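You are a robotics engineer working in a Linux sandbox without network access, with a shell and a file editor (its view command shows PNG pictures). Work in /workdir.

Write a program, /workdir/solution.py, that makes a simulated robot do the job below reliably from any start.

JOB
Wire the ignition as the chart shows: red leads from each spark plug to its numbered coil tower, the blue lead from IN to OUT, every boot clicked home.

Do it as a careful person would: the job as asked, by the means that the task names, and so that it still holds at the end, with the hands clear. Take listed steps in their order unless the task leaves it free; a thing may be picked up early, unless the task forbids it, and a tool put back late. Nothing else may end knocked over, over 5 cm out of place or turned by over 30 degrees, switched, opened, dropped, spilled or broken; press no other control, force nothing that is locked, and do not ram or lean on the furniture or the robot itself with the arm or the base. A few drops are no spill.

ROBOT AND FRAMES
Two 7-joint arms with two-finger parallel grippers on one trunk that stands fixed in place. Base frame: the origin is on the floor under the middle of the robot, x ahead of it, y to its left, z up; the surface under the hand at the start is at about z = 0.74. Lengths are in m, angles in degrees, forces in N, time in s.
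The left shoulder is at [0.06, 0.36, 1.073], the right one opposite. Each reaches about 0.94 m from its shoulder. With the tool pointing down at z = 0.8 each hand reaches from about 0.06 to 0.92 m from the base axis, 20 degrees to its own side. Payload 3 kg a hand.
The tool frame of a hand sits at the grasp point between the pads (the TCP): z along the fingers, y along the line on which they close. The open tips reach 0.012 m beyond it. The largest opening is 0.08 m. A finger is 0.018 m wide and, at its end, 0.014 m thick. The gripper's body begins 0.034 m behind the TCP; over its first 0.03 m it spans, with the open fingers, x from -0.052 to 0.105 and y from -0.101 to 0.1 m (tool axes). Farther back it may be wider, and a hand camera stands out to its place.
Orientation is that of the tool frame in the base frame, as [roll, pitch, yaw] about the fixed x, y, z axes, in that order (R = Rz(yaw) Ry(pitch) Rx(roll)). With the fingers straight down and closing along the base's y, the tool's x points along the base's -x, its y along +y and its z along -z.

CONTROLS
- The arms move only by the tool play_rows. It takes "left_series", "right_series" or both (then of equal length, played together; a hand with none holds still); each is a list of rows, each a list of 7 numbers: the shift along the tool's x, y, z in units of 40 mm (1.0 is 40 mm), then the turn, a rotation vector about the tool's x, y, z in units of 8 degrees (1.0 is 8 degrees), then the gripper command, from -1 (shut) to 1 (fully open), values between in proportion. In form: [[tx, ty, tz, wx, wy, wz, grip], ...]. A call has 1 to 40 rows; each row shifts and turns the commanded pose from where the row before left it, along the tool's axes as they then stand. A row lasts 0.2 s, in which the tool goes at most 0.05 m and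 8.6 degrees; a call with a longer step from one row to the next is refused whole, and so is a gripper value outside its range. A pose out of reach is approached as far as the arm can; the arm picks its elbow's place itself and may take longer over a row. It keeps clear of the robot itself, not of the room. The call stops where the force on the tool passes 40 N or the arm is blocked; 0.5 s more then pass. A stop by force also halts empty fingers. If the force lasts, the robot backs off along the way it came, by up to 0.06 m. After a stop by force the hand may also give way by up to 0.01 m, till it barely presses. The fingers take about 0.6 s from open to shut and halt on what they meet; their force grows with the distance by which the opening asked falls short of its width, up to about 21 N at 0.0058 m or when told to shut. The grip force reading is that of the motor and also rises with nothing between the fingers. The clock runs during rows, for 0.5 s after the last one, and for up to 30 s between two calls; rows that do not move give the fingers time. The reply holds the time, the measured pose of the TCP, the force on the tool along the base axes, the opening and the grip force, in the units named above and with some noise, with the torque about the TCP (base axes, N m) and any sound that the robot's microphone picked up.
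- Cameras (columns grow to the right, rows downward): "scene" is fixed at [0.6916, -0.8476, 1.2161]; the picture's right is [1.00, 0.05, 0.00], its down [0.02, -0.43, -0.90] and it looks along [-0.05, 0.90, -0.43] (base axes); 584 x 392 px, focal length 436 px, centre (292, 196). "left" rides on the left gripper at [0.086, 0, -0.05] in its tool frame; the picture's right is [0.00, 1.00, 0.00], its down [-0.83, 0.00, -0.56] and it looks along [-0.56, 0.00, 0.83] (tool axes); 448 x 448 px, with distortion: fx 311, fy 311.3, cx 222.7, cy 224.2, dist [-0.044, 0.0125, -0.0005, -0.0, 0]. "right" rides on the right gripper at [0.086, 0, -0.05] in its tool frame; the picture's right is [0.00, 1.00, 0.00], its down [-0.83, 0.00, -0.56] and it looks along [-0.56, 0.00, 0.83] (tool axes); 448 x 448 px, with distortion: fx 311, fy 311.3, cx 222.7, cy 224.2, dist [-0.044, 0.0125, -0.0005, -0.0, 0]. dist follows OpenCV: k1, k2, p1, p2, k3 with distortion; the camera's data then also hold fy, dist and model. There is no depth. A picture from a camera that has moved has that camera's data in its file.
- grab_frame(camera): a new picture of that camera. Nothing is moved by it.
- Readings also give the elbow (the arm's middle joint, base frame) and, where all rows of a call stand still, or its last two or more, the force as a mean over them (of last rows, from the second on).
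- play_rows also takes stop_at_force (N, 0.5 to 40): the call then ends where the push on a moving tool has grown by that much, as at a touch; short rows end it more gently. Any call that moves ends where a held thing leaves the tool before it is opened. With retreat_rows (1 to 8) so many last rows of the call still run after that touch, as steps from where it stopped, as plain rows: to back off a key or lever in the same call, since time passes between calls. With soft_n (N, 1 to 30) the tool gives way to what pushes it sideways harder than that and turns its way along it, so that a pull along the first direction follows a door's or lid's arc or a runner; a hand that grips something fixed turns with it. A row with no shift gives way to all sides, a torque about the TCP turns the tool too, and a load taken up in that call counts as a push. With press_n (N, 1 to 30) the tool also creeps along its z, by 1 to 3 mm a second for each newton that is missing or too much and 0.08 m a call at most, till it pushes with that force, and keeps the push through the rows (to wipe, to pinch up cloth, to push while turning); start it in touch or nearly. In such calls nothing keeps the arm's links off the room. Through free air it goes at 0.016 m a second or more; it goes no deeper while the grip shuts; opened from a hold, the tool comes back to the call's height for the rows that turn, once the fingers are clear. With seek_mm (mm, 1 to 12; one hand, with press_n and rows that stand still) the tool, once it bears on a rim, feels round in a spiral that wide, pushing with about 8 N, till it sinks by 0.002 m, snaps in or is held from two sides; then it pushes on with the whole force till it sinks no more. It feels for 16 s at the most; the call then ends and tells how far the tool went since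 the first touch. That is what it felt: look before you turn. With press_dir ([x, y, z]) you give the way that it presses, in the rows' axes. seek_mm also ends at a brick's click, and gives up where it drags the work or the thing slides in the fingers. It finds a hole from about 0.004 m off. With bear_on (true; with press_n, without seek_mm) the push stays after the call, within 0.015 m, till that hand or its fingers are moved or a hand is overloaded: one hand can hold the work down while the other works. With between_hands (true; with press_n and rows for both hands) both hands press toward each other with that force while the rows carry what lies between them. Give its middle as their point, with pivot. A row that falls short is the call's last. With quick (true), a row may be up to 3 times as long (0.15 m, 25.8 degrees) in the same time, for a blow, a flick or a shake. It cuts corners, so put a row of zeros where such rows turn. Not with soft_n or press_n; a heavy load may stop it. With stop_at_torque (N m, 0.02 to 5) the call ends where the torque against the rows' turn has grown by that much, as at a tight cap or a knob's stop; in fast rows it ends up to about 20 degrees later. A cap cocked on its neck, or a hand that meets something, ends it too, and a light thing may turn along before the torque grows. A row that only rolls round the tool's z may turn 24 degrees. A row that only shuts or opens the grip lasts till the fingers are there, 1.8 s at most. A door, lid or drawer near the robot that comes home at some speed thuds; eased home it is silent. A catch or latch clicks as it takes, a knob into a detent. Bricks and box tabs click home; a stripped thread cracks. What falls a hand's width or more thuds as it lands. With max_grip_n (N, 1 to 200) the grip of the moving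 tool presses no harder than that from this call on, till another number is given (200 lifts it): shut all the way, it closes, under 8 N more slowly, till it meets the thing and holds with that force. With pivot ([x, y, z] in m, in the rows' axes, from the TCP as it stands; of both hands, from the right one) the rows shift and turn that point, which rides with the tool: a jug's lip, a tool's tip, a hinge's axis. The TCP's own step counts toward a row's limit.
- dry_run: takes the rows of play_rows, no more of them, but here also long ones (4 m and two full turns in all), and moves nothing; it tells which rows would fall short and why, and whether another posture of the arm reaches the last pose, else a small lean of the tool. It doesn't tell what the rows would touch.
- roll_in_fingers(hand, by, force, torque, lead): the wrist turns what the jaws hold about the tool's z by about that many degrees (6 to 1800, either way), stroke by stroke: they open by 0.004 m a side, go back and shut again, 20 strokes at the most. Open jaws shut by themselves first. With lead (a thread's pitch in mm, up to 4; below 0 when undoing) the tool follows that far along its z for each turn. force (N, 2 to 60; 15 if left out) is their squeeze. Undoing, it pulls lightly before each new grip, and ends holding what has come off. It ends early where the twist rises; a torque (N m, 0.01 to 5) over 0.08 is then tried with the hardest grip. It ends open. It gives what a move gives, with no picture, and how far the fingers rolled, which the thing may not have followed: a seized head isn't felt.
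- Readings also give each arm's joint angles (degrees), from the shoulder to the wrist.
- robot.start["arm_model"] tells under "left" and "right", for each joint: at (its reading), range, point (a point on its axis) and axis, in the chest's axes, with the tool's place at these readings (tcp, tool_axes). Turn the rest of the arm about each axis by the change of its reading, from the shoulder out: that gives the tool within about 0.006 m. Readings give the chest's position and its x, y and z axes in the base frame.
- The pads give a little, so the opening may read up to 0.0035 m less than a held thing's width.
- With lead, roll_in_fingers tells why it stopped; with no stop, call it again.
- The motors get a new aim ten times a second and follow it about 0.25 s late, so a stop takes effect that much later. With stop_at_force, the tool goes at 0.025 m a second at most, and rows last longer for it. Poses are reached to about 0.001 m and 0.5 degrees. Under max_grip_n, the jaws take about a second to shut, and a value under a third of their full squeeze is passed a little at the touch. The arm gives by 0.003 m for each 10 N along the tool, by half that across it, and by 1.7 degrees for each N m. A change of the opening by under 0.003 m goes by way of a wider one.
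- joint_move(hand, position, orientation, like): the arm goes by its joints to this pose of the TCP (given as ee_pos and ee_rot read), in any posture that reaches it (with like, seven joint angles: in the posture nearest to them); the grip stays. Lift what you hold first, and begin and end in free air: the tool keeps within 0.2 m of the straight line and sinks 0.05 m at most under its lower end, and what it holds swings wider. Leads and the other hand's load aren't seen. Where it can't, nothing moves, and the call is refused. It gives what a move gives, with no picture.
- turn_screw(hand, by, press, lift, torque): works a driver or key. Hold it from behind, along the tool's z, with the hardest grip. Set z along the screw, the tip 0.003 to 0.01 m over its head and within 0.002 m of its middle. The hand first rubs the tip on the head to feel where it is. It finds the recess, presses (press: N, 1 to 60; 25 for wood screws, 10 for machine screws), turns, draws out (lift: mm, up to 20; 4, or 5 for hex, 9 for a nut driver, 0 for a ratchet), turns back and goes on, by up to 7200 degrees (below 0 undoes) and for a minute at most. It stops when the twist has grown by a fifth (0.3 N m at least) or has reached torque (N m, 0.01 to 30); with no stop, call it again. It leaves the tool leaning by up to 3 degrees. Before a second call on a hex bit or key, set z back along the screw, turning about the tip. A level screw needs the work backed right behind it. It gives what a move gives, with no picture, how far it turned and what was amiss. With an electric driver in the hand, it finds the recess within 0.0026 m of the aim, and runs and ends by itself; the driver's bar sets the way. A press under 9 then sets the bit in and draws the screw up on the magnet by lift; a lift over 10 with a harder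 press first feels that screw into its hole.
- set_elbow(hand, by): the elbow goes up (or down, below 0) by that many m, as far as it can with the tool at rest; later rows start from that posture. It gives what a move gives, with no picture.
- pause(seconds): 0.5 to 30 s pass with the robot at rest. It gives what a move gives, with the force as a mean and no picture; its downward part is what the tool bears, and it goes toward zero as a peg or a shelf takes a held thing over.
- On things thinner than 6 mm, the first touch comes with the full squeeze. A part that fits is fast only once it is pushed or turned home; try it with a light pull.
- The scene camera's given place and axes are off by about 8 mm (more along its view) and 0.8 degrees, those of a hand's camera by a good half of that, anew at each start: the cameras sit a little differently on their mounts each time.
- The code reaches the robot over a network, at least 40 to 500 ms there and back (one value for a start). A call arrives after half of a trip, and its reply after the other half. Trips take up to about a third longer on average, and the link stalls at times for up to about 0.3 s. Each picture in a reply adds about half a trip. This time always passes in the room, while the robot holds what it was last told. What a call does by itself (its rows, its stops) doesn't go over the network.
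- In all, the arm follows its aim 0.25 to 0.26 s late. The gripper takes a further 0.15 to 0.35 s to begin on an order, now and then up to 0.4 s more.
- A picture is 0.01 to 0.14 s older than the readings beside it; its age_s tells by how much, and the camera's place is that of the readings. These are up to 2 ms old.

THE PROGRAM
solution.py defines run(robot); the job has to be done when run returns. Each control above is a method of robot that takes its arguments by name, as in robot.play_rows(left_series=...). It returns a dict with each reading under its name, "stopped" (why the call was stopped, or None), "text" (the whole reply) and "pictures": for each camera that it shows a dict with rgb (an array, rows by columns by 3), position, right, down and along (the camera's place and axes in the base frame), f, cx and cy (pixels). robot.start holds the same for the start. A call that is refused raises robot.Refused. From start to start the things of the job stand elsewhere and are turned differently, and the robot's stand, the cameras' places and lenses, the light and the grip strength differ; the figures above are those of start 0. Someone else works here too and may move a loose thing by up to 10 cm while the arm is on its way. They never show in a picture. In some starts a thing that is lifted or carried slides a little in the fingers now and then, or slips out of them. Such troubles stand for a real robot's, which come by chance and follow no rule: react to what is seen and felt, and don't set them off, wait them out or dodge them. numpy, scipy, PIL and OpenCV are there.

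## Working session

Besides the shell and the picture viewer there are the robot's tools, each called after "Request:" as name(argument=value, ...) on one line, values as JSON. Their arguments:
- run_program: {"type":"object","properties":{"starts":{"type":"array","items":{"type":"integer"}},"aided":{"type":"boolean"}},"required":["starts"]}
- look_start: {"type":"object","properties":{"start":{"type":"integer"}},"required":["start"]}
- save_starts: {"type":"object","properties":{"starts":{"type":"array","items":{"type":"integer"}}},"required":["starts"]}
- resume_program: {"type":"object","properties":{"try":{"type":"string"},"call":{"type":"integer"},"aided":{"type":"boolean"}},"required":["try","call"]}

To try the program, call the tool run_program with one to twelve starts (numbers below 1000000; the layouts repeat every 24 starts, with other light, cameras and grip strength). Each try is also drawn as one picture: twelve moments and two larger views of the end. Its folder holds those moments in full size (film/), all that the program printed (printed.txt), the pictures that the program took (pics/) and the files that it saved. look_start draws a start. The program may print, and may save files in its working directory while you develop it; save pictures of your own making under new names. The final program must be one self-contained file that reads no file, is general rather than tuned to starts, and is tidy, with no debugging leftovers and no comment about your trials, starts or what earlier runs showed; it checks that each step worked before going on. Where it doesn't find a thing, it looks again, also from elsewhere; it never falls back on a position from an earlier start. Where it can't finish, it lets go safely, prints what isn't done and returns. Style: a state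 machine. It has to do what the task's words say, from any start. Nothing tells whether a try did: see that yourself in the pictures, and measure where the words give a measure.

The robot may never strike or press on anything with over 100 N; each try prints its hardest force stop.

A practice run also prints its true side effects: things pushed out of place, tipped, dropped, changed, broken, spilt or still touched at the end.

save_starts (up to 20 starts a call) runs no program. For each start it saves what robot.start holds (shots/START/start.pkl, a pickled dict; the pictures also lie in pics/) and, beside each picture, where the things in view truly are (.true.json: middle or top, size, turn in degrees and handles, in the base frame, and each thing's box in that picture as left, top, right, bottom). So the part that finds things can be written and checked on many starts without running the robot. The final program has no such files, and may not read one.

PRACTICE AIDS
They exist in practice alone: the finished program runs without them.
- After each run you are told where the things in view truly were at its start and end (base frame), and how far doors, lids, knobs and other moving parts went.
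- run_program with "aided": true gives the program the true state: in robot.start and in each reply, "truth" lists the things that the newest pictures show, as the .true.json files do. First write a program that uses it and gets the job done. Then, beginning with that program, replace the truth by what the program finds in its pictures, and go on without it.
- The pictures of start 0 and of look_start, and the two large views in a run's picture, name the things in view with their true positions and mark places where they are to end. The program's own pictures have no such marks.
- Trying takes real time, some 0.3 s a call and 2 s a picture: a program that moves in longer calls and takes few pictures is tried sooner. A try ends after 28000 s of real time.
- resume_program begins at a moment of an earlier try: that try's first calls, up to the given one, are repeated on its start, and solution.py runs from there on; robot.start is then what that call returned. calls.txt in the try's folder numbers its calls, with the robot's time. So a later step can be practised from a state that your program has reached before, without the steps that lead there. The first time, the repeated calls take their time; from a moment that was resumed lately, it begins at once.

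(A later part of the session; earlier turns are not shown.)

```bash
cd /workdir && cat src/e_plan.py
```

```text
# ----------------------------------------------------------------------------- choosing the next move
# Things are modelled as rows of balls: [x, y, z, radius].

BEND_RADIUS = 0.036  # left to itself, a lead lies like a hairpin
RUN_IN = 0.07  # how far its boots trail on the table when it is laid down
CARRY_Z, DRAG_Z = TABLE_Z + 0.11, TABLE_Z + 0.045
HAND_BOXES = np.array([[[-0.020, -0.101, -0.050], [0.020, 0.101, -0.034]],
                       [[-0.030, -0.103, -0.100], [0.030, 0.103, -0.050]],
                       [[-0.054, -0.018, -0.087], [-0.030, 0.018, -0.049]],
                       [[0.072, -0.020, -0.085], [0.104, 0.020, -0.047]],
                       [[-0.085, -0.085, -0.250], [0.085, 0.085, -0.125]]])


def hand_for(post):
    return "left" if post in PLUGS else "right"


def reach_cost(hand, poses):
    """0 for poses well within the arm's reach, infinite beyond it or beyond the wrist's turn."""
    down = axes_of(poses)[..., 2]
    outward = poses[..., :3] - 0.207 * down - SHOULDER * [1, SIDE[hand], 1]
    radial = unit(outward - down * (outward * down).sum(-1, keepdims=True))
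    stretch = np.linalg.norm(outward - 0.088 * radial, axis=-1)
    twist = SIDE[hand] * (poses[..., 3] - yaw_of(outward))
    within = (stretch < 0.703) & (twist > -198) & (twist < 110)
    return np.where(within, ramp(stretch, 0.675, 0.703) + 0.5 * ramp(twist, 95, 110), np.inf)


def balls(points, radii):
    return np.column_stack([points, np.broadcast_to(radii, len(points))])


def boot_balls(boot):
    stations = np.linspace(-0.021, 0.018, 8)
    return balls(boot.middle + np.outer(stations, boot.axis), np.interp(stations, *BOOT_PROFILE))


def board_balls(board):
    section = [(0.0, z) for z in np.linspace(TABLE_Z, BLOCK_TOP_Z, 11)] + [(x, BLOCK_TOP_Z) for x in (0.02, 0.04, 0.06)]
    walls = [(x, y, z) for x, z in section for y in np.linspace(*PLATE_Y, 66)]
    posts = [(-x, y, POST_Z) for y in POST_Y for x in (0.003, 0.012, 0.020, 0.028)]
    return np.vstack([balls(board.to_base(walls), 0.0),
                      balls(board.to_base(posts), np.tile([0.011, 0.007, 0.006, 0.004], len(POST_Y)))])


def clearances(poses, opening, things):
    """For each pose, the least distance to the things from the jaws and from the rest of the hand."""
    half = opening / 2
    fingers = [[[-0.0095, -half - 0.014, -0.008], [0.0095, half + 0.014, 0.012]],
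               [[-0.011, -half - 0.026, -0.034], [0.011, half + 0.026, -0.012]]]
    low, high = np.moveaxis(np.concatenate([fingers, HAND_BOXES]), 1, 0)
    things = things[cKDTree(poses[:, :2]).query(things[:, :2])[0] < 0.15]
    local = (things[:, :3] - poses[:, None, :3]) @ axes_of(poses)
    outside = np.abs(local[:, :, None] - (low + high) / 2) - (high - low) / 2
    distance = np.linalg.norm(np.maximum(outside, 0), axis=-1) + np.minimum(outside.max(axis=-1), 0)
    least = (distance - things[:, 3:]).min(axis=1, initial=1.0)
    return least[:, 0], least[:, 1:].min(axis=1)


def lowest_tcp(tilt):
    """The height of the TCP when the fingertips touch the table."""
    return TABLE_Z + 0.012 * np.cos(np.radians(tilt)) + 0.0095 * abs(np.sin(np.radians(tilt)))


def gaps(points, things):
    """Distances as seen from above."""
    return cKDTree(things[:, :2]).query(points[..., :2])[0]


def cable_balls(lead):
    """Close behind a seated boot a cable gives little, so it counts as thicker there."""
    seated = np.array([end.tail if end.post is not None else np.zeros(3) for end in lead.ends])
    return balls(lead.path, CABLE_RADIUS[lead.colour] + 0.005 * ramp(gaps(lead.path, seated), 0.05, 0.02))


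def lead_balls(leads, but=None):
    return np.vstack([np.zeros((1, 4))] + [cable_balls(lead) for lead in leads]
                     + [boot_balls(end) for lead in leads for end in lead.loose if end is not but])


def leg_length(colour):
    return CABLE_LENGTH[colour] / 2 + 2 * BOOT_HALF - (np.pi / 2 - 1) * BEND_RADIUS


def hairpin(colour):
    """A relaxed lead from boot to boot, as distances ahead of its bend and to the left."""
    along = np.linspace(-1, 1, 41) * (CABLE_LENGTH[colour] / 2 + BOOT_HALF)
    arc = np.clip(along / BEND_RADIUS, -np.pi / 2, np.pi / 2)
    ahead = np.abs(along) + BEND_RADIUS * (1 - np.cos(arc) - np.abs(arc))
    return np.column_stack([ahead, (BEND_RADIUS + 0.04 * ahead) * np.sin(arc)])


def resting_shape(lead):
    """How a lead will lie when it is laid down: it keeps most of its curl, unless it is only spread out."""
    own = (lead.points - lead.bend) @ heading(lead.yaw + np.array([0, 90])).T
    own = own if own[len(own) // 2 - 4, 1] < own[len(own) // 2 + 4, 1] else own[::-1]
    along = np.cumsum([0.0, *np.linalg.norm(np.diff(own, axis=0), axis=1)])
    own = np.column_stack([np.interp(np.linspace(0, along[-1], 41), along, column) for column in own.T])
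    curl = own - hairpin(lead.colour)
    kept = (0.4 + 0.5 * ramp(curl.std(), 0.008, 0.016)) * ramp(np.linalg.norm(own[0] - own[-1]), 0.26, 0.18)
    return hairpin(lead.colour) + curl * kept * all(end.score for end in lead.ends)


def laid(shape, places):
    """The shape's points at each place, which is a pose of the bend that heads for the boots."""
    yaws = places[..., None, 3]
    return places[..., None, :3] + shape[:, :1] * heading(yaws) + shape[:, 1:] * heading(yaws + 90)


def trailing_route(goal, yaw, leg):
    """The way down for a lead that hangs by its bend: flat at first, then an arc, so that its legs don't buckle."""
    arc = np.radians([14, 28, 44, 60, 76])
    stations = [(leg + RUN_IN, leg + 0.045), (leg + RUN_IN - 0.01, leg + 0.006),
                *zip(leg * (1 - np.sin(arc)), (leg - 0.018) * np.cos(arc))]
    lean = 20 * np.sign(wrap(yaw - goal[..., 3]))
    return [goal + pose_at(back * heading(yaw) + height * UP, roll=lean * min(back / leg, 1.0))
            for back, height in stations]


@dataclass
class Move:
    """Take hold of a boot or a cable, then plug it onto a post or bring it to a goal on the table."""
    hand: str
    pose: np.ndarray
    opening: float
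    cost: float
    lead: Lead
    boot: Boot = None
    post: int = None
    goal: np.ndarray = None
    route: list = None  # the poses on the way, after a lift to the height of the first
    overhanging: bool = False


def cheapest(moves):
    return min((move for move in moves if move and np.isfinite(move.cost)), key=lambda move: move.cost, default=None)


class Planner:
    """Picks the next move from one survey of the table.

    Each lead is first laid along the table's front, its bend before one of its posts. The boot nearer to the
    board goes onto that post; the other then still lies in the open, clear of the leads that are wired already.
    """

    def __init__(self, board, leads, tried, unplugged):
        self.board, self.leads, self.tried, self.unplugged = board, leads, tried, unplugged
        self.spare = [lead for lead in leads if len(lead.loose) == 2]
        self.wiring = lead_balls([lead for lead in leads if not lead.loose])
        seated = [boot_balls(end) for lead in leads for end in lead.ends if end.post is not None]
        self.solid = np.vstack([board_balls(board), *seated])

    def others(self, lead):
        return lead_balls([other for other in self.leads if other is not lead])

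    def places(self, depths, sides, yaws):
        """Poses on the table, for all of these distances from its front edge, positions along it and headings."""
        depths, sides, yaws = grid(depths, sides, yaws)
        points = np.column_stack([TABLE_FRONT + depths, sides, np.full(len(yaws), TABLE_Z)])
        return pose_at(self.board.to_base(points), yaws + self.board.yaw)

    def grasp_cost(self, hand, pose, opening, clutter):
        cost = reach_cost(hand, pose)
        if np.isinf(cost):
            return np.inf
        descent = shifted(pose, np.outer([0.0, 0.02, 0.045], UP))
        solid = np.min(clearances(descent, opening, self.solid))
        jaws, rest = np.min(clearances(descent, opening, clutter), axis=1)
        if solid < 0.004 or jaws < -0.001 or rest < -0.014:
            return np.inf
        repeats = sum(np.linalg.norm(pose[:3] - point) < 0.012 for point in self.tried)
        return float(cost + 0.7 * ramp(solid, 0.012, 0.004) + 2 * ramp(jaws, 0.005, -0.001)
                     + 1.5 * ramp(rest, 0.004, -0.014) + (np.inf if repeats > 2 else repeats))

    def boot_grasps(self, lead, boot, hands):
        """The ways to take a boot from above, with the camera over its cable or over its mouth."""
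        if boot.score < 0.55 or abs(boot.pitch) > 25:
            return []
        clutter = lead_balls(self.leads, but=boot)
        own = cKDTree(lead.path_from(boot)[:4]).query(clutter[:, :3])[0] < 1e-6
        moves = []
        for hand, turn, lean in product(hands, (-360, -180, 0, 180, 360), (-12, 0, 8, 13, 18, 23)):
            tilt = -lean if turn % 360 else lean
            options = []
            for along, opening in product((-0.002, -0.007, 0.001), (0.036, 0.028, 0.023)):
                point = boot.middle + along * boot.axis
                pose = pose_at([*point[:2], max(point[2] + 0.006, lowest_tcp(tilt) + 0.001)], boot.yaw + turn, tilt)
                cost = 80 * abs(along + 0.002) + 40 * (0.036 - opening) + 0.02 * abs(lean - 12)
                options.append(Move(hand, pose, opening, cost + self.grasp_cost(hand, pose, opening, clutter[~own]),
                                    lead, boot))
            moves.append(cheapest(options))
        return [move for move in moves if move]

    def cable_grasps(self, lead, index):
        near = lead.path[max(index - 5, 0):index + 6]
        point, way = lead.path[index], unit(lead.path[index + 1] - lead.path[index - 1])
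        if abs(way[2]) > 0.45 or self.board.margins(point) < -0.03 or point[2] < TABLE_Z:
            return []
        clutter = lead_balls(self.leads)
        clutter = clutter[cKDTree(near).query(clutter[:, :3])[0] > 1e-6]
        moves = []
        for hand, turn in product(HANDS, (-360, -180, 0, 180, 360)):
            options = []
            for tilt in (0, -14, 14):
                pose = pose_at([*point[:2], max(point[2] + 0.002, lowest_tcp(tilt) + 0.0005)], yaw_of(way) + turn, tilt)
                cost = 0.04 * abs(tilt) + 0.002 * abs(pose[3]) + self.grasp_cost(hand, pose, 0.02, clutter)
                options.append(Move(hand, pose, 0.02, cost, lead))
            moves.append(cheapest(options))
        return [move for move in moves if move]

    def seated_grasp(self, lead, boot):
        pose = pose_at(boot.middle - 0.002 * boot.axis + 0.005 * UP, boot.yaw, 14.0)
        return Move(hand_for(boot.post), pose, 0.03, 0.0, lead, boot)

    def plug_move(self, lead, boot, post):
        moves = []
        for grasp in self.boot_grasps(lead, boot, [hand_for(post)]):
            facing = np.cos(np.radians(grasp.pose[3] - boot.yaw))
            yaw = self.board.yaw - (facing < 0) * 180 * SIDE[grasp.hand]
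            lean = facing * grasp.pose[4] - boot.pitch
            if 6 < lean < 27:
                goal = pose_at(self.board.before_post(post, HOME - 0.008), yaw, facing * lean)
                looped = abs(yaw - grasp.pose[3]) > 180
                cost = grasp.cost + 2 * reach_cost(grasp.hand, goal) + 4 * looped + 0.6 * (facing < 0)
                moves.append(replace(grasp, post=post, goal=goal, cost=cost))
        return cheapest(moves)

    def route_cost(self, move):
        corners = [lifted(move.pose, move.route[0][2]), *move.route, move.goal]
        poses = np.vstack([np.linspace(*corners[:2], 10), corners[2:]])
        solid, wiring, others = (np.min(clearances(poses, 0.02, things))
                                 for things in (self.solid, self.wiring, self.others(move.lead)))
        if solid < 0.004 or wiring < -0.008:
            return np.inf
        return 2 * ramp(others, 0.002, -0.012) + 0.5 * reach_cost(move.hand, poses).max()

    def best_route(self, moves):
        moves = sorted((move for move in moves if np.isfinite(move.cost)), key=lambda move: move.cost)[:60]
        return cheapest(replace(move, cost=move.cost + self.route_cost(move)) for move in moves)

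    def crowding(self, points, things):
        """How hard it would be to take hold at these points."""
        margins = self.board.margins(points)
        return (3 * ramp(gaps(points, things), 0.05, 0.015) + 3 * ramp(gaps(points, self.solid), 0.11, 0.04)
                + ramp(margins, 0.06, 0.035) + 20 * ramp(margins, 0.04, 0.0))

    def lying_cost(self, points, things):
        """How badly leads along these points would lie among these things, the board and the table's edges."""
        margins = self.board.margins(points).min(axis=-1)
        return (self.crowding(points[:, [0, -1]], things).max(axis=-1)
                + 1.5 * ramp(gaps(points, things).min(axis=-1), 0.02, 0.0)
                + 20 * ramp(gaps(points, self.solid).min(axis=-1), 0.04, 0.0)
                + 20 * ramp(self.board.to_local(points)[..., 0].max(axis=-1), -0.05, -0.02)
                + 2 * ramp(margins, 0.04, 0.01) + 12 * ramp(margins, 0.025, -0.05))

    def carry_move(self, lead, places, costs):
        """Lift a lead by its bend till it hangs, and trail it onto the table at the best of these places."""
        middle = len(lead.path) // 2
        farthest = middle - 4 if lead.overhanging else 4
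        grasps = [(abs(offset), grasp) for offset in sorted(range(-farthest, farthest + 1), key=abs)
                  for grasp in self.cable_grasps(lead, middle + offset)][:36]
        if not grasps:
            return None
        touchdowns = laid(resting_shape(lead)[[0, -1]] + [RUN_IN + TRACE_STEP * grasps[0][0], 0], places)
        room = np.minimum(self.board.margins(touchdowns), gaps(touchdowns, self.solid))
        costs = costs + (10 * ramp(room, 0.04, 0) + 20 * ramp(self.board.to_local(touchdowns)[..., 0], 0.02, 0.08)).sum(1)
        for point in (lead.bend, *self.tried):
            costs = costs + ramp(np.linalg.norm(places[:, :2] - point[:2], axis=1), 0.025, 0.0)
        best = np.argsort(costs)[:400]
        places, costs = places[best], costs[best]
        moves = []
        for (offset, grasp), loop in product(grasps, (-360, 0, 360)):
            across = wrap(grasp.pose[3] - lead.yaw)
            across = np.sign(across) * (np.clip(abs(across), 45, 135) if offset <= 4 else 90)
            goals = places + pose_at(UP * (lowest_tcp(grasp.pose[4]) + 0.002 - TABLE_Z), across + loop, grasp.pose[4])
            routes = np.array(trailing_route(goals, places[:, 3], leg_length(lead.colour) + 0.8 * TRACE_STEP * offset))
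            totals = (costs + grasp.cost + 0.1 * offset * min(offset, 4) + np.abs(goals[:, 3] - grasp.pose[3]) / 500
                      + np.maximum(reach_cost(grasp.hand, goals), reach_cost(grasp.hand, routes[0])))
            moves += [replace(grasp, goal=goals[k], route=list(routes[:, k]), cost=totals[k],
                              overhanging=lead.overhanging) for k in np.argsort(totals)[:3]]
        return self.best_route(moves)

    def drag_move(self, lead):
        """Slide a lead whose bend can't be taken, so that the bend comes into the open."""
        middle, grasps = len(lead.path) // 2, []
        for index in sorted(range(3, len(lead.path) - 3, 2), key=lambda k: abs(k - middle)):
            if len(grasps) < 16:
                grasps += [replace(grasp, cost=grasp.cost + 0.1 * abs(index - middle))
                           for grasp in self.cable_grasps(lead, index)]
        lengths, yaws = grid([0.06, 0.09, 0.12, 0.16], np.arange(0, 360, 15))
        shifts = lengths[:, None] * heading(yaws)
        costs = (3 * lengths + self.crowding(lead.bend + shifts, self.others(lead))
                 + 0.5 * self.lying_cost(lead.points + shifts[:, None], self.wiring))
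        moves = []
        for grasp, k in product(grasps, np.argsort(costs)[:20]):
            goal = shifted(grasp.pose, shifts[k] + UP * (lowest_tcp(grasp.pose[4]) + 0.002 - grasp.pose[2]))
            if self.board.margins(goal[:3]) > 0.03 and reach_cost(grasp.hand, goal) < np.inf:
                moves += [replace(grasp, goal=goal, route=[lifted(goal, height)],
                                  cost=grasp.cost + costs[k] + 10 * (height - DRAG_Z)) for height in (DRAG_Z, CARRY_Z)]
        return self.best_route(moves)

    def lay_move(self, grasps, post):
        """Lay a boot in the open, where it can wait with the lead's bend before this post."""
        moves = []
        for grasp in grasps:
            lead, boot, side = grasp.lead, grasp.boot, self.side_of_mate(post)
            spans = np.array([0.45, 0.4, 0.35, 0.3, 0.25]) * CABLE_LENGTH[lead.colour]
            places = self.places([0.055, 0.07, 0.09, 0.11, 0.125], POST_Y[post] + side * spans, [65 * side])
            things = np.vstack([self.others(lead), boot_balls(lead.partner(boot))])
            tilt = np.clip(grasp.pose[4] - np.cos(np.radians(grasp.pose[3] - boot.yaw)) * boot.pitch, -25, 23)
            goals = places + pose_at(UP * (lowest_tcp(tilt) + 0.002 - TABLE_Z), grasp.pose[3] - boot.yaw, tilt)
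            costs = (grasp.cost + self.crowding(places[:, :3], things) + reach_cost(grasp.hand, goals)
                     - 3 * side * self.board.to_local(places[:, :3])[:, 1])
            moves += [replace(grasp, goal=goal, route=[lifted(goal, CARRY_Z)], cost=cost)
                      for goal, cost in zip(goals, costs)]
        return self.best_route(moves)

    def side_of_mate(self, post):
        return np.sign(POST_Y[self.board.mate(post)] - POST_Y[post])

    def covering(self, lead):
        """The spare leads that lie across this one."""
        above = []
        for other in self.spare:
            distance, nearest = cKDTree(other.path[:, :2]).query(lead.path[:, :2])
            if (other.path[nearest, 2] - lead.path[:, 2])[distance < 0.006].sum() > 0.002:
                above.append(other)
        return above

    def intrusion(self, points, pair):
        """How far these points reach into the stretch of table before a pair of posts."""
        x, y, _ = np.moveaxis(self.board.to_local(points), -1, 0)
        return np.minimum(POST_Y[pair[0]] - y, y - POST_Y[pair[1]]) - 0.025 * ramp(x, -0.12, -0.18)

    def in_the_way(self, lead, pair, room):
        """The other spare leads that lie in the room this one needs, would be buried by it, or may slide off."""
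        return [other for other in self.spare if other is not lead
                and (gaps(other.points, room).min() < 0.025 or self.intrusion(other.bend, pair) > -0.03
                     or self.intrusion(other.points, pair).max() > 0.05
                     or self.board.margins(other.points[[0, -1]]).min() < 0.0)]

    def parking_move(self, lead, pair, room):
        """Put a spare lead aside."""
        places = self.places(np.arange(0.04, 0.25, 0.02), np.arange(TABLE_Y[0] + 0.04, TABLE_Y[1] - 0.03, 0.02),
                             np.arange(-120, 121, 15))
        shape, others = resting_shape(lead), self.others(lead)
        points, touchdowns = laid(shape, places), laid(shape[[0, -1]] + [RUN_IN, 0], places)
        costs = (self.lying_cost(points, others) + self.crowding(places[:, :3], others)
                 + ramp(gaps(touchdowns, others), 0.04, 0.0).sum(axis=1)
                 + 20 * ramp(gaps(points, room).min(axis=1), 0.06, 0.02)
                 + 20 * ramp(self.intrusion(points, pair).max(axis=1), -0.07, -0.02)
                 + 3 * ramp(self.intrusion(points, (PLUGS[0], TOWERS[-1])).max(axis=1), -0.12, 0.05))
        return self.carry_move(lead, places, np.where(costs < 15, costs, np.inf))

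    def waiting_cost(self, middles, yaws, post):
        """How badly boots would lie so while the lead's other boot goes onto this post; under 1 will do."""
        side, length = self.side_of_mate(post), CABLE_LENGTH[seated_boot(self.board, post).colour]
        spans = side * (self.board.to_local(middles)[..., 1] - POST_Y[post]) / length
        return np.max([np.abs(spans - 0.5) / 0.16, np.abs(wrap(side * (yaws - self.board.yaw) - 72)) / 62,
                       np.abs(self.board.margins(middles) - 0.072) / 0.058, 2 - gaps(middles, self.wiring) / 0.03], 0)

    def first_plug(self, lead, post):
        """The move that puts a spare lead onto this post, if its other boot lies where it can wait."""
        waiting, boot = sorted(lead.ends, key=lambda end: self.board.to_local(end.middle)[0])
        laid_out = (45 < self.side_of_mate(post) * wrap(lead.yaw - self.board.yaw) < 115
                    and self.waiting_cost(waiting.middle, waiting.yaw, post) < 1 + 0.25 * ramp(len(self.tried), 3, 8))
        return self.plug_move(lead, boot, post) if laid_out and waiting.score and not self.covering(lead) else None

    def laying_out(self, lead, post):
        """The places for a lead that goes onto this post first, and how bad each is."""
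        side = self.side_of_mate(post)
        depths, slides, yaws = np.arange(0.03, 0.11, 0.005), np.arange(-0.06, 0.065, 0.01), np.arange(60, 91, 5)
        places = self.places(depths, POST_Y[post] + side * slides, side * yaws)
        points = laid(resting_shape(lead)[::int(side)], places)
        first, waiting = (pose_at(points[:, end], yaw_of(points[:, end] - points[:, near]), 13.0)
                          for end, near in ((0, 2), (-1, -3)))
        trail = np.linspace(points[:, 1], points[:, 0] + RUN_IN * heading(places[:, 3]), 7, axis=1)
        return places, (self.lying_cost(points, self.wiring) + np.abs(grid(depths, slides, yaws)[2] - 80) / 40
                        + 3 * self.waiting_cost(waiting[:, :3], waiting[:, 3], post) ** 2
                        + 6 * ramp(gaps(first, self.solid), 0.13, 0.085)
                        + 5 * ramp(gaps(trail, self.wiring).min(axis=1), 0.035, 0.01)
                        + 2 * np.minimum(reach_cost(hand_for(post), first), 3))

    def starting_move(self, pair):
        """The next step toward getting a lead onto one of these posts."""
        colour = seated_boot(self.board, pair[0]).colour
        options = []
        for lead, post in product([lead for lead in self.spare if lead.colour == colour], pair):
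            places, costs = self.laying_out(lead, post)
            shape, move, room = resting_shape(lead), self.first_plug(lead, post), lead.points
            cost = 8 * ramp((shape - hairpin(colour)).std(), 0.024, 0.016)  # curled leads go first, while there is room
            if not move:
                move, room = self.carry_move(lead, places, costs), laid(shape * [1.25, 1], places[np.argmin(costs)])
                cost += 3.0 + 1.5 * len(self.covering(lead))
            blocking = self.in_the_way(lead, pair, room)
            cost += (move.cost if move else costs.min() + 6) + 2.5 * len(blocking) + 6 * self.unplugged.count(post)
            options.append((cost, lead, move, blocking, room))
        for _, lead, move, blocking, room in sorted(options, key=lambda option: option[0]):
            if blocking:
                parkings = [self.parking_move(other, pair, room) for other in blocking]
                move = cheapest(replace(m, cost=m.cost + 3 * len(self.covering(m.lead))) for m in parkings if m)
            move = move or cheapest(self.drag_move(other) for other in blocking or [lead])
            if move:
                return move
        return None

    def finishing_move(self, lead, sure):
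        """Plug in the second boot of a lead; if that can't be done, take the first one off to begin anew."""
        boot = lead.loose[0]
        seated = lead.partner(boot)
        post = self.board.mate(seated.post)
        rival = next((other for other in self.leads for end in other.ends if end.post == post), None)
        if rival:
            move, sure = None, min(rival.loose[0].score, boot.score) > 0.75
        else:
            move = self.plug_move(lead, boot, post)
            if not move and len(self.tried) < 3:
                move = self.lay_move(self.boot_grasps(lead, boot, HANDS), seated.post)
        return move or (self.lay_move([self.seated_grasp(lead, seated)], seated.post) if sure else None)

    def next_move(self, sure):
        """Red leads go on from right to left, but last the one whose posts are close: its loop takes most room."""
        begun = [lead for lead in self.leads if len(lead.loose) == 1]
        move = cheapest(self.finishing_move(lead, sure) for lead in begun)
        if move or (begun and not sure):
            return move
        taken = {end.post for lead in self.leads for end in lead.ends}
        *red, blue = self.board.pairs()
        red.sort(key=lambda pair: (np.ptp(POST_Y[list(pair)]) < 0.19, POST_Y[list(pair)].sum()))
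        for pairs in (red, [blue]):
            pair = next((pair for pair in pairs if not taken & set(pair)), None)
            move = pair and self.starting_move(pair)
            if move or (pair and not sure):
                return move
        return None
```

```bash
cd /workdir && cat vs.py t_plan.py && cat src/d_leads.py
```

```text
"""vs.py run first last: survey mosaics with moves"""
from off import *
def leads_of(data):
    return [Lead(tuple(Boot(*e) for e in ends),p,c) for ends,p,c,m in data]
def surveys(L):
    out=[]
    for g in L.groups:
        if g.tag=='survey': out.append(types.SimpleNamespace(g=g,leads=[],move=None))
        elif g.tag=='leads': out[-1].leads=leads_of(g.data)
        elif g.tag=='move' and out[-1].move is None: out[-1].move=g.data
    return out
if __name__=='__main__':
    L=Log(sys.argv[1]); S=surveys(L); ims=[]
    a,b=(int(sys.argv[2]),int(sys.argv[3])) if len(sys.argv)>2 else (0,99)
    sc=0.002 if min(b,len(S))-a>3 else 0.0014
    for i,s in list(enumerate(S))[a:b+1]:
        im=mosaic(L.views(s.g),L.board,s.leads,s=sc,label='%d %s'%(i,s.move['kind'] if s.move else ''))
        if s.move: draw_move(im,L.board,s.move['pose'],s.move['goal'],s.move['hand'],s=sc)
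        ims.append(im)
    mont(ims,2,'v/a.png')
"""t_plan.py RUN i j-k RUN ...: plan anew on logged leads"""
from vs import *
exec(open('src/dev.py').read().split('def MOVE')[1].split('def HELD')[0].join(['def MOVE','']))
ims=[]
for a in sys.argv[1:]:
    if '_' in a: L=Log(a); S=surveys(L); run=a.split('start')[1]; continue
    r=[int(x) for x in a.split('-')]
    for i in range(r[0],min(r[-1]+1,len(S))):
        s=S[i]; sc=0.0025; t=time.time()
        m=Planner(L.board,s.leads,[],[]).next_move(True); print('%s:%d %.1fs'%(run,i,time.time()-t),end=' '); m=MOVE(m)
        im=mosaic(L.views(s.g),L.board,s.leads,s=sc,label='%s:%d %s'%(run,i,m['kind'] if m else ''))
        if m: draw_move(im,L.board,m['pose'],m['goal'],m['hand'],s=sc)
        if m and m.get('pred') is not None: draw_shape(im,L.board,m['pred'],sc)
        ims.append(im)
mont(ims,3,'v/a.png')


# ----------------------------------------------------------------------------- seeing the leads

BOOT_HALF, BOOT_RADIUS = 0.024, 0.0087
BOOT_PROFILE = ([-0.024, -0.012, 0.024], [0.0048, BOOT_RADIUS, BOOT_RADIUS])
CABLE_RADIUS = {"red": 0.0035, "blue": 0.0025}
CABLE_LENGTH = {"red": 0.40, "blue": 0.296}
LEAD_COUNT = {"red": 4, "blue": 1}
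LENGTH_SCATTER = 0.007
TRACE_STEP = 0.006
VOXEL = 0.002


@dataclass(eq=False)
class Boot:
    colour: str  # of its lead
    middle: np.ndarray
    axis: np.ndarray  # toward the mouth
    score: float = 0.0  # how well it is seen
    post: int = None

    @property
    def tail(self):
        return self.middle - BOOT_HALF * self.axis

    @property
    def yaw(self):
        return yaw_of(self.axis)

    @property
    def pitch(self):
        return np.degrees(np.arcsin(self.axis[2]))

    def spine(self):
        return self.middle + np.outer(np.linspace(-0.016, 0.018, 7), self.axis)


@dataclass(eq=False)
class Lead:
    ends: tuple
    path: np.ndarray  # from the tail of the first end to that of the second
    cost: float  # how badly that course fits the pictures

    @property
    def colour(self):
        return self.ends[0].colour

    @property
    def loose(self):
        return [end for end in self.ends if end.post is None]

    def partner(self, boot):
        return self.ends[boot is self.ends[0]]

    def path_from(self, boot):
        return self.path if boot is self.ends[0] else self.path[::-1]

    @property
    def bend(self):
        return self.path[len(self.path) // 2]

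    @property
    def yaw(self):
        """The heading from the bend to the boots."""
        return yaw_of(self.ends[0].middle + self.ends[1].middle - 2 * self.bend)

    @property
    def overhanging(self):
        return min(end.middle[2] for end in self.ends) < TABLE_Z - 0.005

    @property
    def points(self):
        return np.vstack([self.ends[0].middle, self.path[::2], self.ends[1].middle])


def sample(image, pixels):
    flat = pixels.reshape(-1, pixels.shape[-2], 2).astype(np.float32)
    return cv2.remap(image, flat, None, cv2.INTER_LINEAR).reshape(pixels.shape[:-1] + image.shape[2:])


class Colours:
    """What each pixel of a view shows: red, blue, black rubber or ground."""

    def __init__(self, view, board):
        self.view = view
        columns, rows = np.meshgrid(*map(np.arange, view.camera.size))
        rays = view.rays(np.stack([columns, rows], -1).astype(float))
        self.depth = np.clip((TABLE_Z - view.eye[2]) / np.minimum(rays[..., 2], -1e-3), 0.0, 2.0)
        self.places = view.eye + rays * self.depth[..., None]
        x, y, _ = np.moveaxis(board.to_local(self.places), -1, 0)
        on_board = (x > -0.004) & (y > PLATE_Y[0] - 0.01 - 2 * x) & (y < PLATE_Y[1] + 0.01 + 2 * x)
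        self.valid = view.camera.free_of_fingers(view.gap).astype(np.float32)
        self.margins = board.margins(self.places)
        on_table = (self.margins > 0.003) & (x < 0.25) & ~on_board & (self.valid > 0)
        ground = view.rgb[on_table] if on_table.sum() > 2000 else view.rgb.reshape(-1, 3)
        balanced = cv2.GaussianBlur(view.rgb, (0, 0), 0.6) / np.percentile(ground[::7], 65, axis=0).astype(np.float32)
        r, g, b = np.moveaxis(balanced + 1e-3, -1, 0)
        red = ramp((r - np.maximum(g, b)) / (r + 0.05), 0.2, 0.55)
        blue = ramp((b - r) / (b + 0.25), 0.2, 0.5)
        span = int(np.clip(0.03 * view.camera.lens[0, 0] / (view.eye[2] - TABLE_Z), 25, 120))
        lit = np.clip(cv2.morphologyEx(r, cv2.MORPH_CLOSE, np.ones((span, span), np.uint8)), 0.45, 1.1)
        dark = ramp(r / lit, 0.72, 0.42) * (1 - red) * (1 - blue)
        glint = cv2.getStructuringElement(cv2.MORPH_ELLIPSE, (span // 10 * 2 + 1,) * 2)
        dark = np.minimum(cv2.morphologyEx(dark, cv2.MORPH_CLOSE, glint), np.maximum(dark, ramp(b / r, 1.05, 1.2)))
        self.coloured = ramp(np.maximum(red, blue), 0.5, 0.8)
        self.cable = {"red": red * self.valid, "blue": blue * self.valid}
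        self.other = {"red": np.maximum(blue, dark * on_table), "blue": np.maximum(red, dark * on_table)}
        # Channels: it is a boot, it may be or hide one, it is in view.
        self.rubber = {"red": np.dstack([dark * on_table, np.clip(dark + red + blue, 0, 1), np.ones_like(r)]),
                       "blue": np.dstack([blue, np.clip(dark * on_table + red + blue, 0, 1), np.ones_like(r)])}
        for layers in self.rubber.values():
            layers *= self.valid[..., None]

    def overhang(self, colour):
        """The places beyond the table's edge where cable is seen, and the length of cable at each."""
        seen = (self.margins < 0) & (self.cable[colour] > 0.6)
        return self.places[seen], (self.depth[seen] / self.view.camera.lens[0, 0]) ** 2 / (2 * CABLE_RADIUS[colour])

    def lead_on_fingers(self):
        """Whether a cable passes between the camera and one of its hand's fingers."""
        z = np.linspace(-0.028, 0.008, 25)
        y = self.view.gap / 2 + np.interp(z, [-0.028, -0.008, 0.008], [0.021, 0.010, 0.008])
        ridges = np.array([np.column_stack([0.008 + 0 * z, side * y, z]) for side in (-1, 1)])
        return sample(self.coloured, self.view.camera.pixels(ridges)).sum() > 2.0

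    def cable_cost(self, colour):
        """Channels: how far from the middle of a cable, from 0 to 1, and the pixel's weight."""
        fine = (cv2.resize(self.cable[colour], None, fx=2, fy=2) > 0.5).astype(np.uint8)
        inward = cv2.distanceTransform(fine, cv2.DIST_L2, 5) - cv2.distanceTransform(1 - fine, cv2.DIST_L2, 5)
        metres = cv2.resize(inward, self.view.camera.size) / 2 * self.depth / self.view.camera.lens[0, 0]
        cost = ramp(CABLE_RADIUS[colour] - metres, 0.0003, 0.006)
        cost = np.minimum(cost, 1 - 0.55 * self.other[colour])
        weight = self.valid * ramp(self.depth, 0.9, 0.3)
        return np.dstack([cost * weight, weight])


class Volume:
    """The weighted mean, over views, of a picture's value at each place over the table."""

    def __init__(self, board, views, images, unseen, height):
        self.board = board
        self.corner = np.array([TABLE_FRONT - 0.16, TABLE_Y[0] - 0.04, TABLE_Z - 0.024])
        size = (int(-self.corner[0] / VOXEL) + 10, int((TABLE_Y[1] - TABLE_Y[0] + 0.08) / VOXEL))
        ahead, left, _ = board.axes.T * VOXEL
        layers = []
        for level in range(int((height + 0.024) / VOXEL)):
            origin = board.to_base(self.corner + UP * VOXEL * level)
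            total = sum(view.on_plane(image, origin, ahead, left, size) for view, image in zip(views, images))
            layers.append((total[..., 0] + 0.15 * unseen) / (total[..., 1] + 0.15))
        self.values, self.unseen = np.array(layers), unseen

    def at(self, points):
        index = (self.board.to_local(points) - self.corner) / VOXEL
        return ndimage.map_coordinates(self.values, index.T[::-1], order=1, cval=self.unseen)

    def point(self, index):
        return self.board.to_base(self.corner + index[..., ::-1] * VOXEL)


def boot_scores(shots, colour, middles, axes):
    """How well boots at these places and along these axes explain the pictures; about 1 at best."""
    stations = np.linspace(-0.021, 0.021, 8)
    radii = np.interp(stations, *BOOT_PROFILE)[:, None]
    axes, middles = axes[:, None], middles[:, None]
    spine = middles + axes * stations[:, None]
    stub = middles - axes * np.array([0.028, 0.032, 0.036])[:, None]
    total, weight = 0.0, 0.25
    for shot in shots:
        view = shot.view
        sight = unit(middles - view.eye)
        across = unit(np.cross(axes, sight))
        onward = np.cross(sight, across)
        rim = unit(onward - axes * (onward * axes).sum(-1, keepdims=True))
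        arc = np.radians([-50.0, -17.0, 17.0, 50.0])[:, None]
        lip = middles + axes * BOOT_HALF + (rim * np.cos(arc) + across * np.sin(arc)) * (BOOT_RADIUS - 0.0005)
        outline = np.concatenate([spine + across * radii, spine - across * radii, lip], axis=1)
        outward = np.concatenate([across.repeat(8, 1), -across.repeat(8, 1), onward.repeat(4, 1)], axis=1)
        inner = sample(shot.rubber[colour], view.pixels(np.concatenate([outline - 0.0018 * outward, spine], 1)))
        outer = sample(shot.rubber[colour], view.pixels(outline + 0.0018 * outward))
        cable = sample(shot.cable[colour], view.pixels(stub)).mean(axis=1)
        body = (inner[..., 0] + inner[..., 1] - inner[..., 2]).mean(axis=1) - 0.7 * outer[..., 0].mean(axis=1)
        total = total + 0.8 * body + 0.3 * cable
        weight = weight + inner[..., 2].mean(axis=1)
    return total / weight + np.zeros(len(middles))


def search_boot(shots, boot, spread, rounds):
    """A narrowing random search round a boot; spread is for x, y, z, yaw and pitch."""
    random = np.random.default_rng(0)
    best, scatter = np.array([*boot.middle, boot.yaw, boot.pitch]), np.diag(np.square(spread))
    for _ in range(rounds):
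        trials = random.multivariate_normal(best, scatter, 80)
        trials[0] = best
        floor = TABLE_Z + BOOT_RADIUS + 0.016 * np.abs(np.sin(np.radians(trials[:, 4])))
        trials[:, 2] = np.maximum(trials[:, 2], floor)
        scores = boot_scores(shots, boot.colour, trials[:, :3], heading(trials[:, 3], trials[:, 4]))
        top = np.argsort(-scores)[:10]
        scatter = 0.2 * scatter + 0.8 * (trials[top] - best).T @ (trials[top] - best) / len(top)
        best = trials[top[:5]].mean(axis=0)
    return Boot(boot.colour, best[:3], heading(best[3], best[4]), float(scores[top[:5]].mean()))


def refine_boot(shots, boot):
    """The best fit near a boot: flat on the table, unless a raised one fits clearly better."""
    shots = [shot for shot in shots if sample(shot.valid, shot.view.pixels(boot.spine())).any()]
    lying = Boot(boot.colour, np.array([*boot.middle[:2], TABLE_Z + BOOT_RADIUS]), heading(boot.yaw))
    lying = search_boot(shots, lying, [0.004, 0.004, 0.0, 12.0, 0.0], 7)
    if lying.score > 0.88:
        return lying
    raised = search_boot(shots, boot, [0.004, 0.004, 0.005, 12.0, 14.0], 12)
    return raised if raised.score > lying.score + 0.05 else lying


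def find_boots(board, shots, colour, seated):
    """The loose boots of one colour of lead."""
    images = []
    for shot in shots:
        core = cv2.blur(shot.rubber[colour], (7, 7))
        images.append(np.dstack([core[..., 0] + core[..., 1] - core[..., 2], core[..., 2]]))
    volume = Volume(board, [shot.view for shot in shots], images, -1.0, 0.10)
    values = volume.values[::2, ::2, ::2]
    peaks = np.argwhere((values == ndimage.maximum_filter(values, 5)) & (values > 0.3))
    peaks = peaks[np.argsort(-values[tuple(peaks.T)])]
    yaws, pitches, slides = grid(np.arange(0, 360, 15), [-55, -25, 0, 25], [-0.016, -0.008, 0.0, 0.008])
    axes = heading(yaws, pitches)
    found, tried = [], []
    for point in volume.point(2 * peaks):
        point[2] = max(point[2], TABLE_Z + BOOT_RADIUS)
        taken = [boot.spine() for boot in found + seated if boot.score > 0.7] + tried
        if board.to_local(point)[0] > -0.006 or any(np.linalg.norm(t - point, axis=1).min() < 0.011 for t in taken):
            continue
        tried.append(point[None])
        middles = point + axes * slides[:, None]
        first = np.argmax(boot_scores(shots, colour, middles, axes))
        found.append(refine_boot(shots, Boot(colour, middles[first], axes[first])))
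        if len(tried) >= 40:
            break
    boots = []
    for boot in sorted(found, key=lambda b: -b.score):
        apart = all(np.sort(cKDTree(other.spine()).query(boot.spine())[0])[2] > 0.012 for other in boots + seated)
        if boot.score > 0.42 and apart:
            boots.append(boot)
    return boots


class Trails:
    """The likely courses of the cable that leaves a boot, grown step by step to its whole length."""

    def __init__(self, volume, boot):
        self.boot = boot
        self.steps = round(CABLE_LENGTH[boot.colour] / TRACE_STEP)
        turns = np.concatenate([size * np.exp(2j * np.pi * np.arange(count) / count)
                                for size, count in ((0.0, 1), (0.07, 4), (0.16, 8), (0.29, 8), (0.45, 12))])
        points, ways, costs = boot.tail[None], -boot.axis[None], np.zeros(1)
        self.layers = [(points, ways, costs, np.zeros(1, int))]
        for _ in range(self.steps + 3):
            level = unit(np.cross(UP + 1e-3, ways))
            options = unit(ways[:, None] + level[:, None] * turns.real[:, None]
                           + np.cross(ways, level)[:, None] * turns.imag[:, None])
            reached = (points[:, None] + TRACE_STEP * options).reshape(-1, 3)
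            hanging = reached[:, 2] < TABLE_Z - 0.018
            over_table = (volume.board.to_local(reached)[:, 0] > TABLE_FRONT) & (reached[:, 2] > TABLE_Z - 0.008)
            reached[over_table, 2] = np.maximum(reached[over_table, 2], TABLE_Z + CABLE_RADIUS[boot.colour])
            misfit = np.where(hanging, 0.3, volume.at(reached))
            totals = (costs[:, None] + 3.0 * np.abs(turns) ** 2).ravel() + misfit
            rank = totals + 10.0 * np.maximum(misfit - 0.5, 0.0)
            keep = np.flatnonzero((rank < rank.min() + 14.0) & (misfit < max(0.8, misfit.min() + 0.1)))
            keep = keep[np.argsort(rank[keep])]
            options = unit(reached[keep] - points[keep // len(turns)])
            chosen = first_in_cells(np.hstack([reached[keep] / 0.004, options / 0.25]), 1)
            chosen = chosen[first_in_cells(np.hstack([reached[keep][chosen] / 0.016, options[chosen] / 0.5]), 3)][:450]
            keep = keep[chosen]
            points, ways, costs = reached[keep], options[chosen], totals[keep]
            self.layers.append((points, ways, costs, keep // len(turns)))

    def path(self, step, index):
        points = []
        for layer in self.layers[step::-1]:
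            points.append(layer[0][index])
            index = layer[3][index]
        return np.array(points[::-1])

    def meeting(self, other, reach):
        """The best lead of the right length that joins these trails to another boot's."""
        best = (np.inf,)
        for step, extra in product(range(4, self.steps - 3, 5), range(-3, 4)):
            points, ways, costs, _ = self.layers[step]
            far_step = self.steps - step + extra
            far_points, far_ways, far_costs, _ = other.layers[far_step]
            gaps, nearest = cKDTree(np.hstack([far_points / 0.005, -far_ways / 0.45])).query(
                np.hstack([points / 0.005, ways / 0.45]), k=4, distance_upper_bound=reach)
            totals = costs[:, None] + np.append(far_costs, 0.0)[nearest] + gaps ** 2
            totals += (extra * TRACE_STEP / LENGTH_SCATTER) ** 2
            index = np.unravel_index(np.argmin(totals), totals.shape)
            best = min(best, (totals[index], step, index[0], far_step, nearest[index]))
        if np.isinf(best[0]):
            return []
        path = np.vstack([self.path(*best[1:3]), other.path(*best[3:])[-2::-1]])
        return [Lead((self.boot, other.boot), path, float(best[0]))]

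    def loose_ends(self):
        """Leads whose second boot isn't seen."""
        points, ways, costs, _ = self.layers[self.steps]
        return [Lead((self.boot, Boot(self.boot.colour, points[k] + BOOT_HALF * ways[k], ways[k])),
                     self.path(self.steps, k), float(costs[k]) + 9.0) for k in first_in_cells(points / 0.04, 1)[:4]]


def first_in_cells(coordinates, count):
    """Indices, in order, of the first so many rows that fall into each unit cell."""
    keys = np.floor(coordinates).astype(np.int64) @ (1021 ** np.arange(coordinates.shape[1]))
    order = np.argsort(keys, kind="stable")
    rank = np.arange(len(keys)) - np.searchsorted(keys[order], keys[order])
    return np.sort(order[rank < count])


def pair_up(candidates, count, seated):
    """The best set of leads that share no boot and take in all the seated ones."""
    trees = [cKDTree(lead.path) for lead in candidates]
    clash = np.zeros((len(candidates),) * 2)
    for (i, a), (k, b) in combinations(enumerate(candidates), 2):
        shared = ramp(trees[i].query(b.path)[0], 0.0055, 0.0035).sum()
        clash[i, k] = np.inf if set(a.ends) & set(b.ends) else 0.5 * shared
    sets, answers = [(0.0, ())], []
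    for missing in reversed(range(count)):
        sets = [(cost + candidates[k].cost + clash[list(chosen), k].sum(), chosen + (k,)) for cost, chosen in sets
                for k in range(chosen[-1] + 1 if chosen else 0, len(candidates))]
        sets = sorted(s for s in sets if np.isfinite(s[0]))[:3000]
        answers += [(cost + 33 * missing, chosen) for cost, chosen in sets]
    for _, chosen in sorted(answers):
        if set(seated) <= {end for k in chosen for end in candidates[k].ends}:
            return [candidates[k] for k in chosen]
    return []


def seated_boot(board, post):
    return Boot("red" if post < IN else "blue", board.before_post(post, HOME), heading(board.yaw), 1.0, post)


def is_filled(board, shots, post):
    """Whether a cable of the right colour leaves the place where a seated boot ends."""
    boot = seated_boot(board, post)
    stub = boot.tail - np.outer([0.005, 0.008, 0.011], boot.axis)
    cable, seen = sum(sample(np.dstack([shot.cable[boot.colour], shot.valid]), shot.view.pixels(stub)).sum(axis=0)
                      for shot in shots)
    return cable > 0.65 * seen


def find_leads(board, shots, colour, filled):
    """The leads of one colour, given the posts that have a boot on them."""
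    seated = [boot for boot in (seated_boot(board, post) for post in sorted(filled)) if boot.colour == colour]
    boots = seated + find_boots(board, shots, colour, seated)[:2 * LEAD_COUNT[colour] + 2 - len(seated)]
    volume = Volume(board, [shot.view for shot in shots], [shot.cable_cost(colour) for shot in shots], 0.6, 0.17)
    trails = [Trails(volume, boot) for boot in boots]
    candidates = [lead for trail in trails for lead in trail.loose_ends()]
    for a, b in combinations(trails, 2):
        if b.boot.post is None:
            candidates += a.meeting(b, 3.0)
        elif b.boot.post == board.mate(a.boot.post):
            candidates += [replace(lead, cost=min(lead.cost, 22.0)) for lead in a.meeting(b, np.inf)]
    return pair_up(sorted(candidates, key=lambda lead: lead.cost), LEAD_COUNT[colour], seated)


def boot_in_fingers(shot, tcp, axes, expected):
    """A held boot, in the tool's frame, from a picture taken along the line on which the fingers close."""
    pixel, corner = 0.0005, np.array([-0.052, 0.0, -0.046])
    layers = shot.view.on_plane(shot.rubber[expected.colour], tcp + axes @ corner, axes[:, 0] * pixel,
                                axes[:, 2] * pixel, (209, 209))
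    x, z = np.meshgrid(corner[0] + pixel * np.arange(209), corner[2] + pixel * np.arange(209))
    open_view = (((np.abs(x) > 0.0115) | (z > 0.018)) & (z > -0.022)).astype(np.float32)
    evidence = (layers[..., 0] + layers[..., 1] - layers[..., 2]) * open_view
    u, v = np.meshgrid(*[pixel * np.arange(-64, 65)] * 2)
    middles = np.dstack([x, 0 * x, z])[64:-64, 64:-64]
    strayed = np.linalg.norm(middles - expected.middle, axis=-1)
    fits = []
    for turn in range(-60, 61):
        axis = Rotation.from_euler("y", turn, degrees=True).apply(expected.axis)
        along, across = u * axis[0] + v * axis[2], u * axis[2] - v * axis[0]
        inward = np.minimum(BOOT_HALF - np.abs(along), np.interp(along, *BOOT_PROFILE) - np.abs(across))
        shape = ramp(inward, -pixel, pixel)
        stencil = shape - 0.5 * (1 - shape) * ramp(inward, -0.004, -0.003)
        match, most = (cv2.matchTemplate(*pair, cv2.TM_CCORR) for pair in ((evidence, stencil), (open_view, abs(stencil))))
        scores = match / most - 5.0 * strayed - 0.001 * abs(turn)
        best = np.unravel_index(np.argmax(scores), scores.shape)
        fits.append(Boot(expected.colour, middles[best], axis, float(scores[best])))
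    return max(fits, key=lambda boot: boot.score)


def cable_shift(shot, lead, pose):
    """How far to the side of its traced course the cable lies at a grasp, and whether it is seen there at all."""
    piece = lead.path[np.linalg.norm(lead.path - pose[:3], axis=1) < 0.016]
    shifts = np.outer(np.linspace(-0.009, 0.009, 37), heading(pose[3] + 90))
    cover = sample(shot.cable[lead.colour], shot.view.pixels(piece + shifts[:, None])).mean(axis=1)
    return cover ** 2 @ shifts / (cover @ cover + 1e-6), cover.max() > 0.7
```

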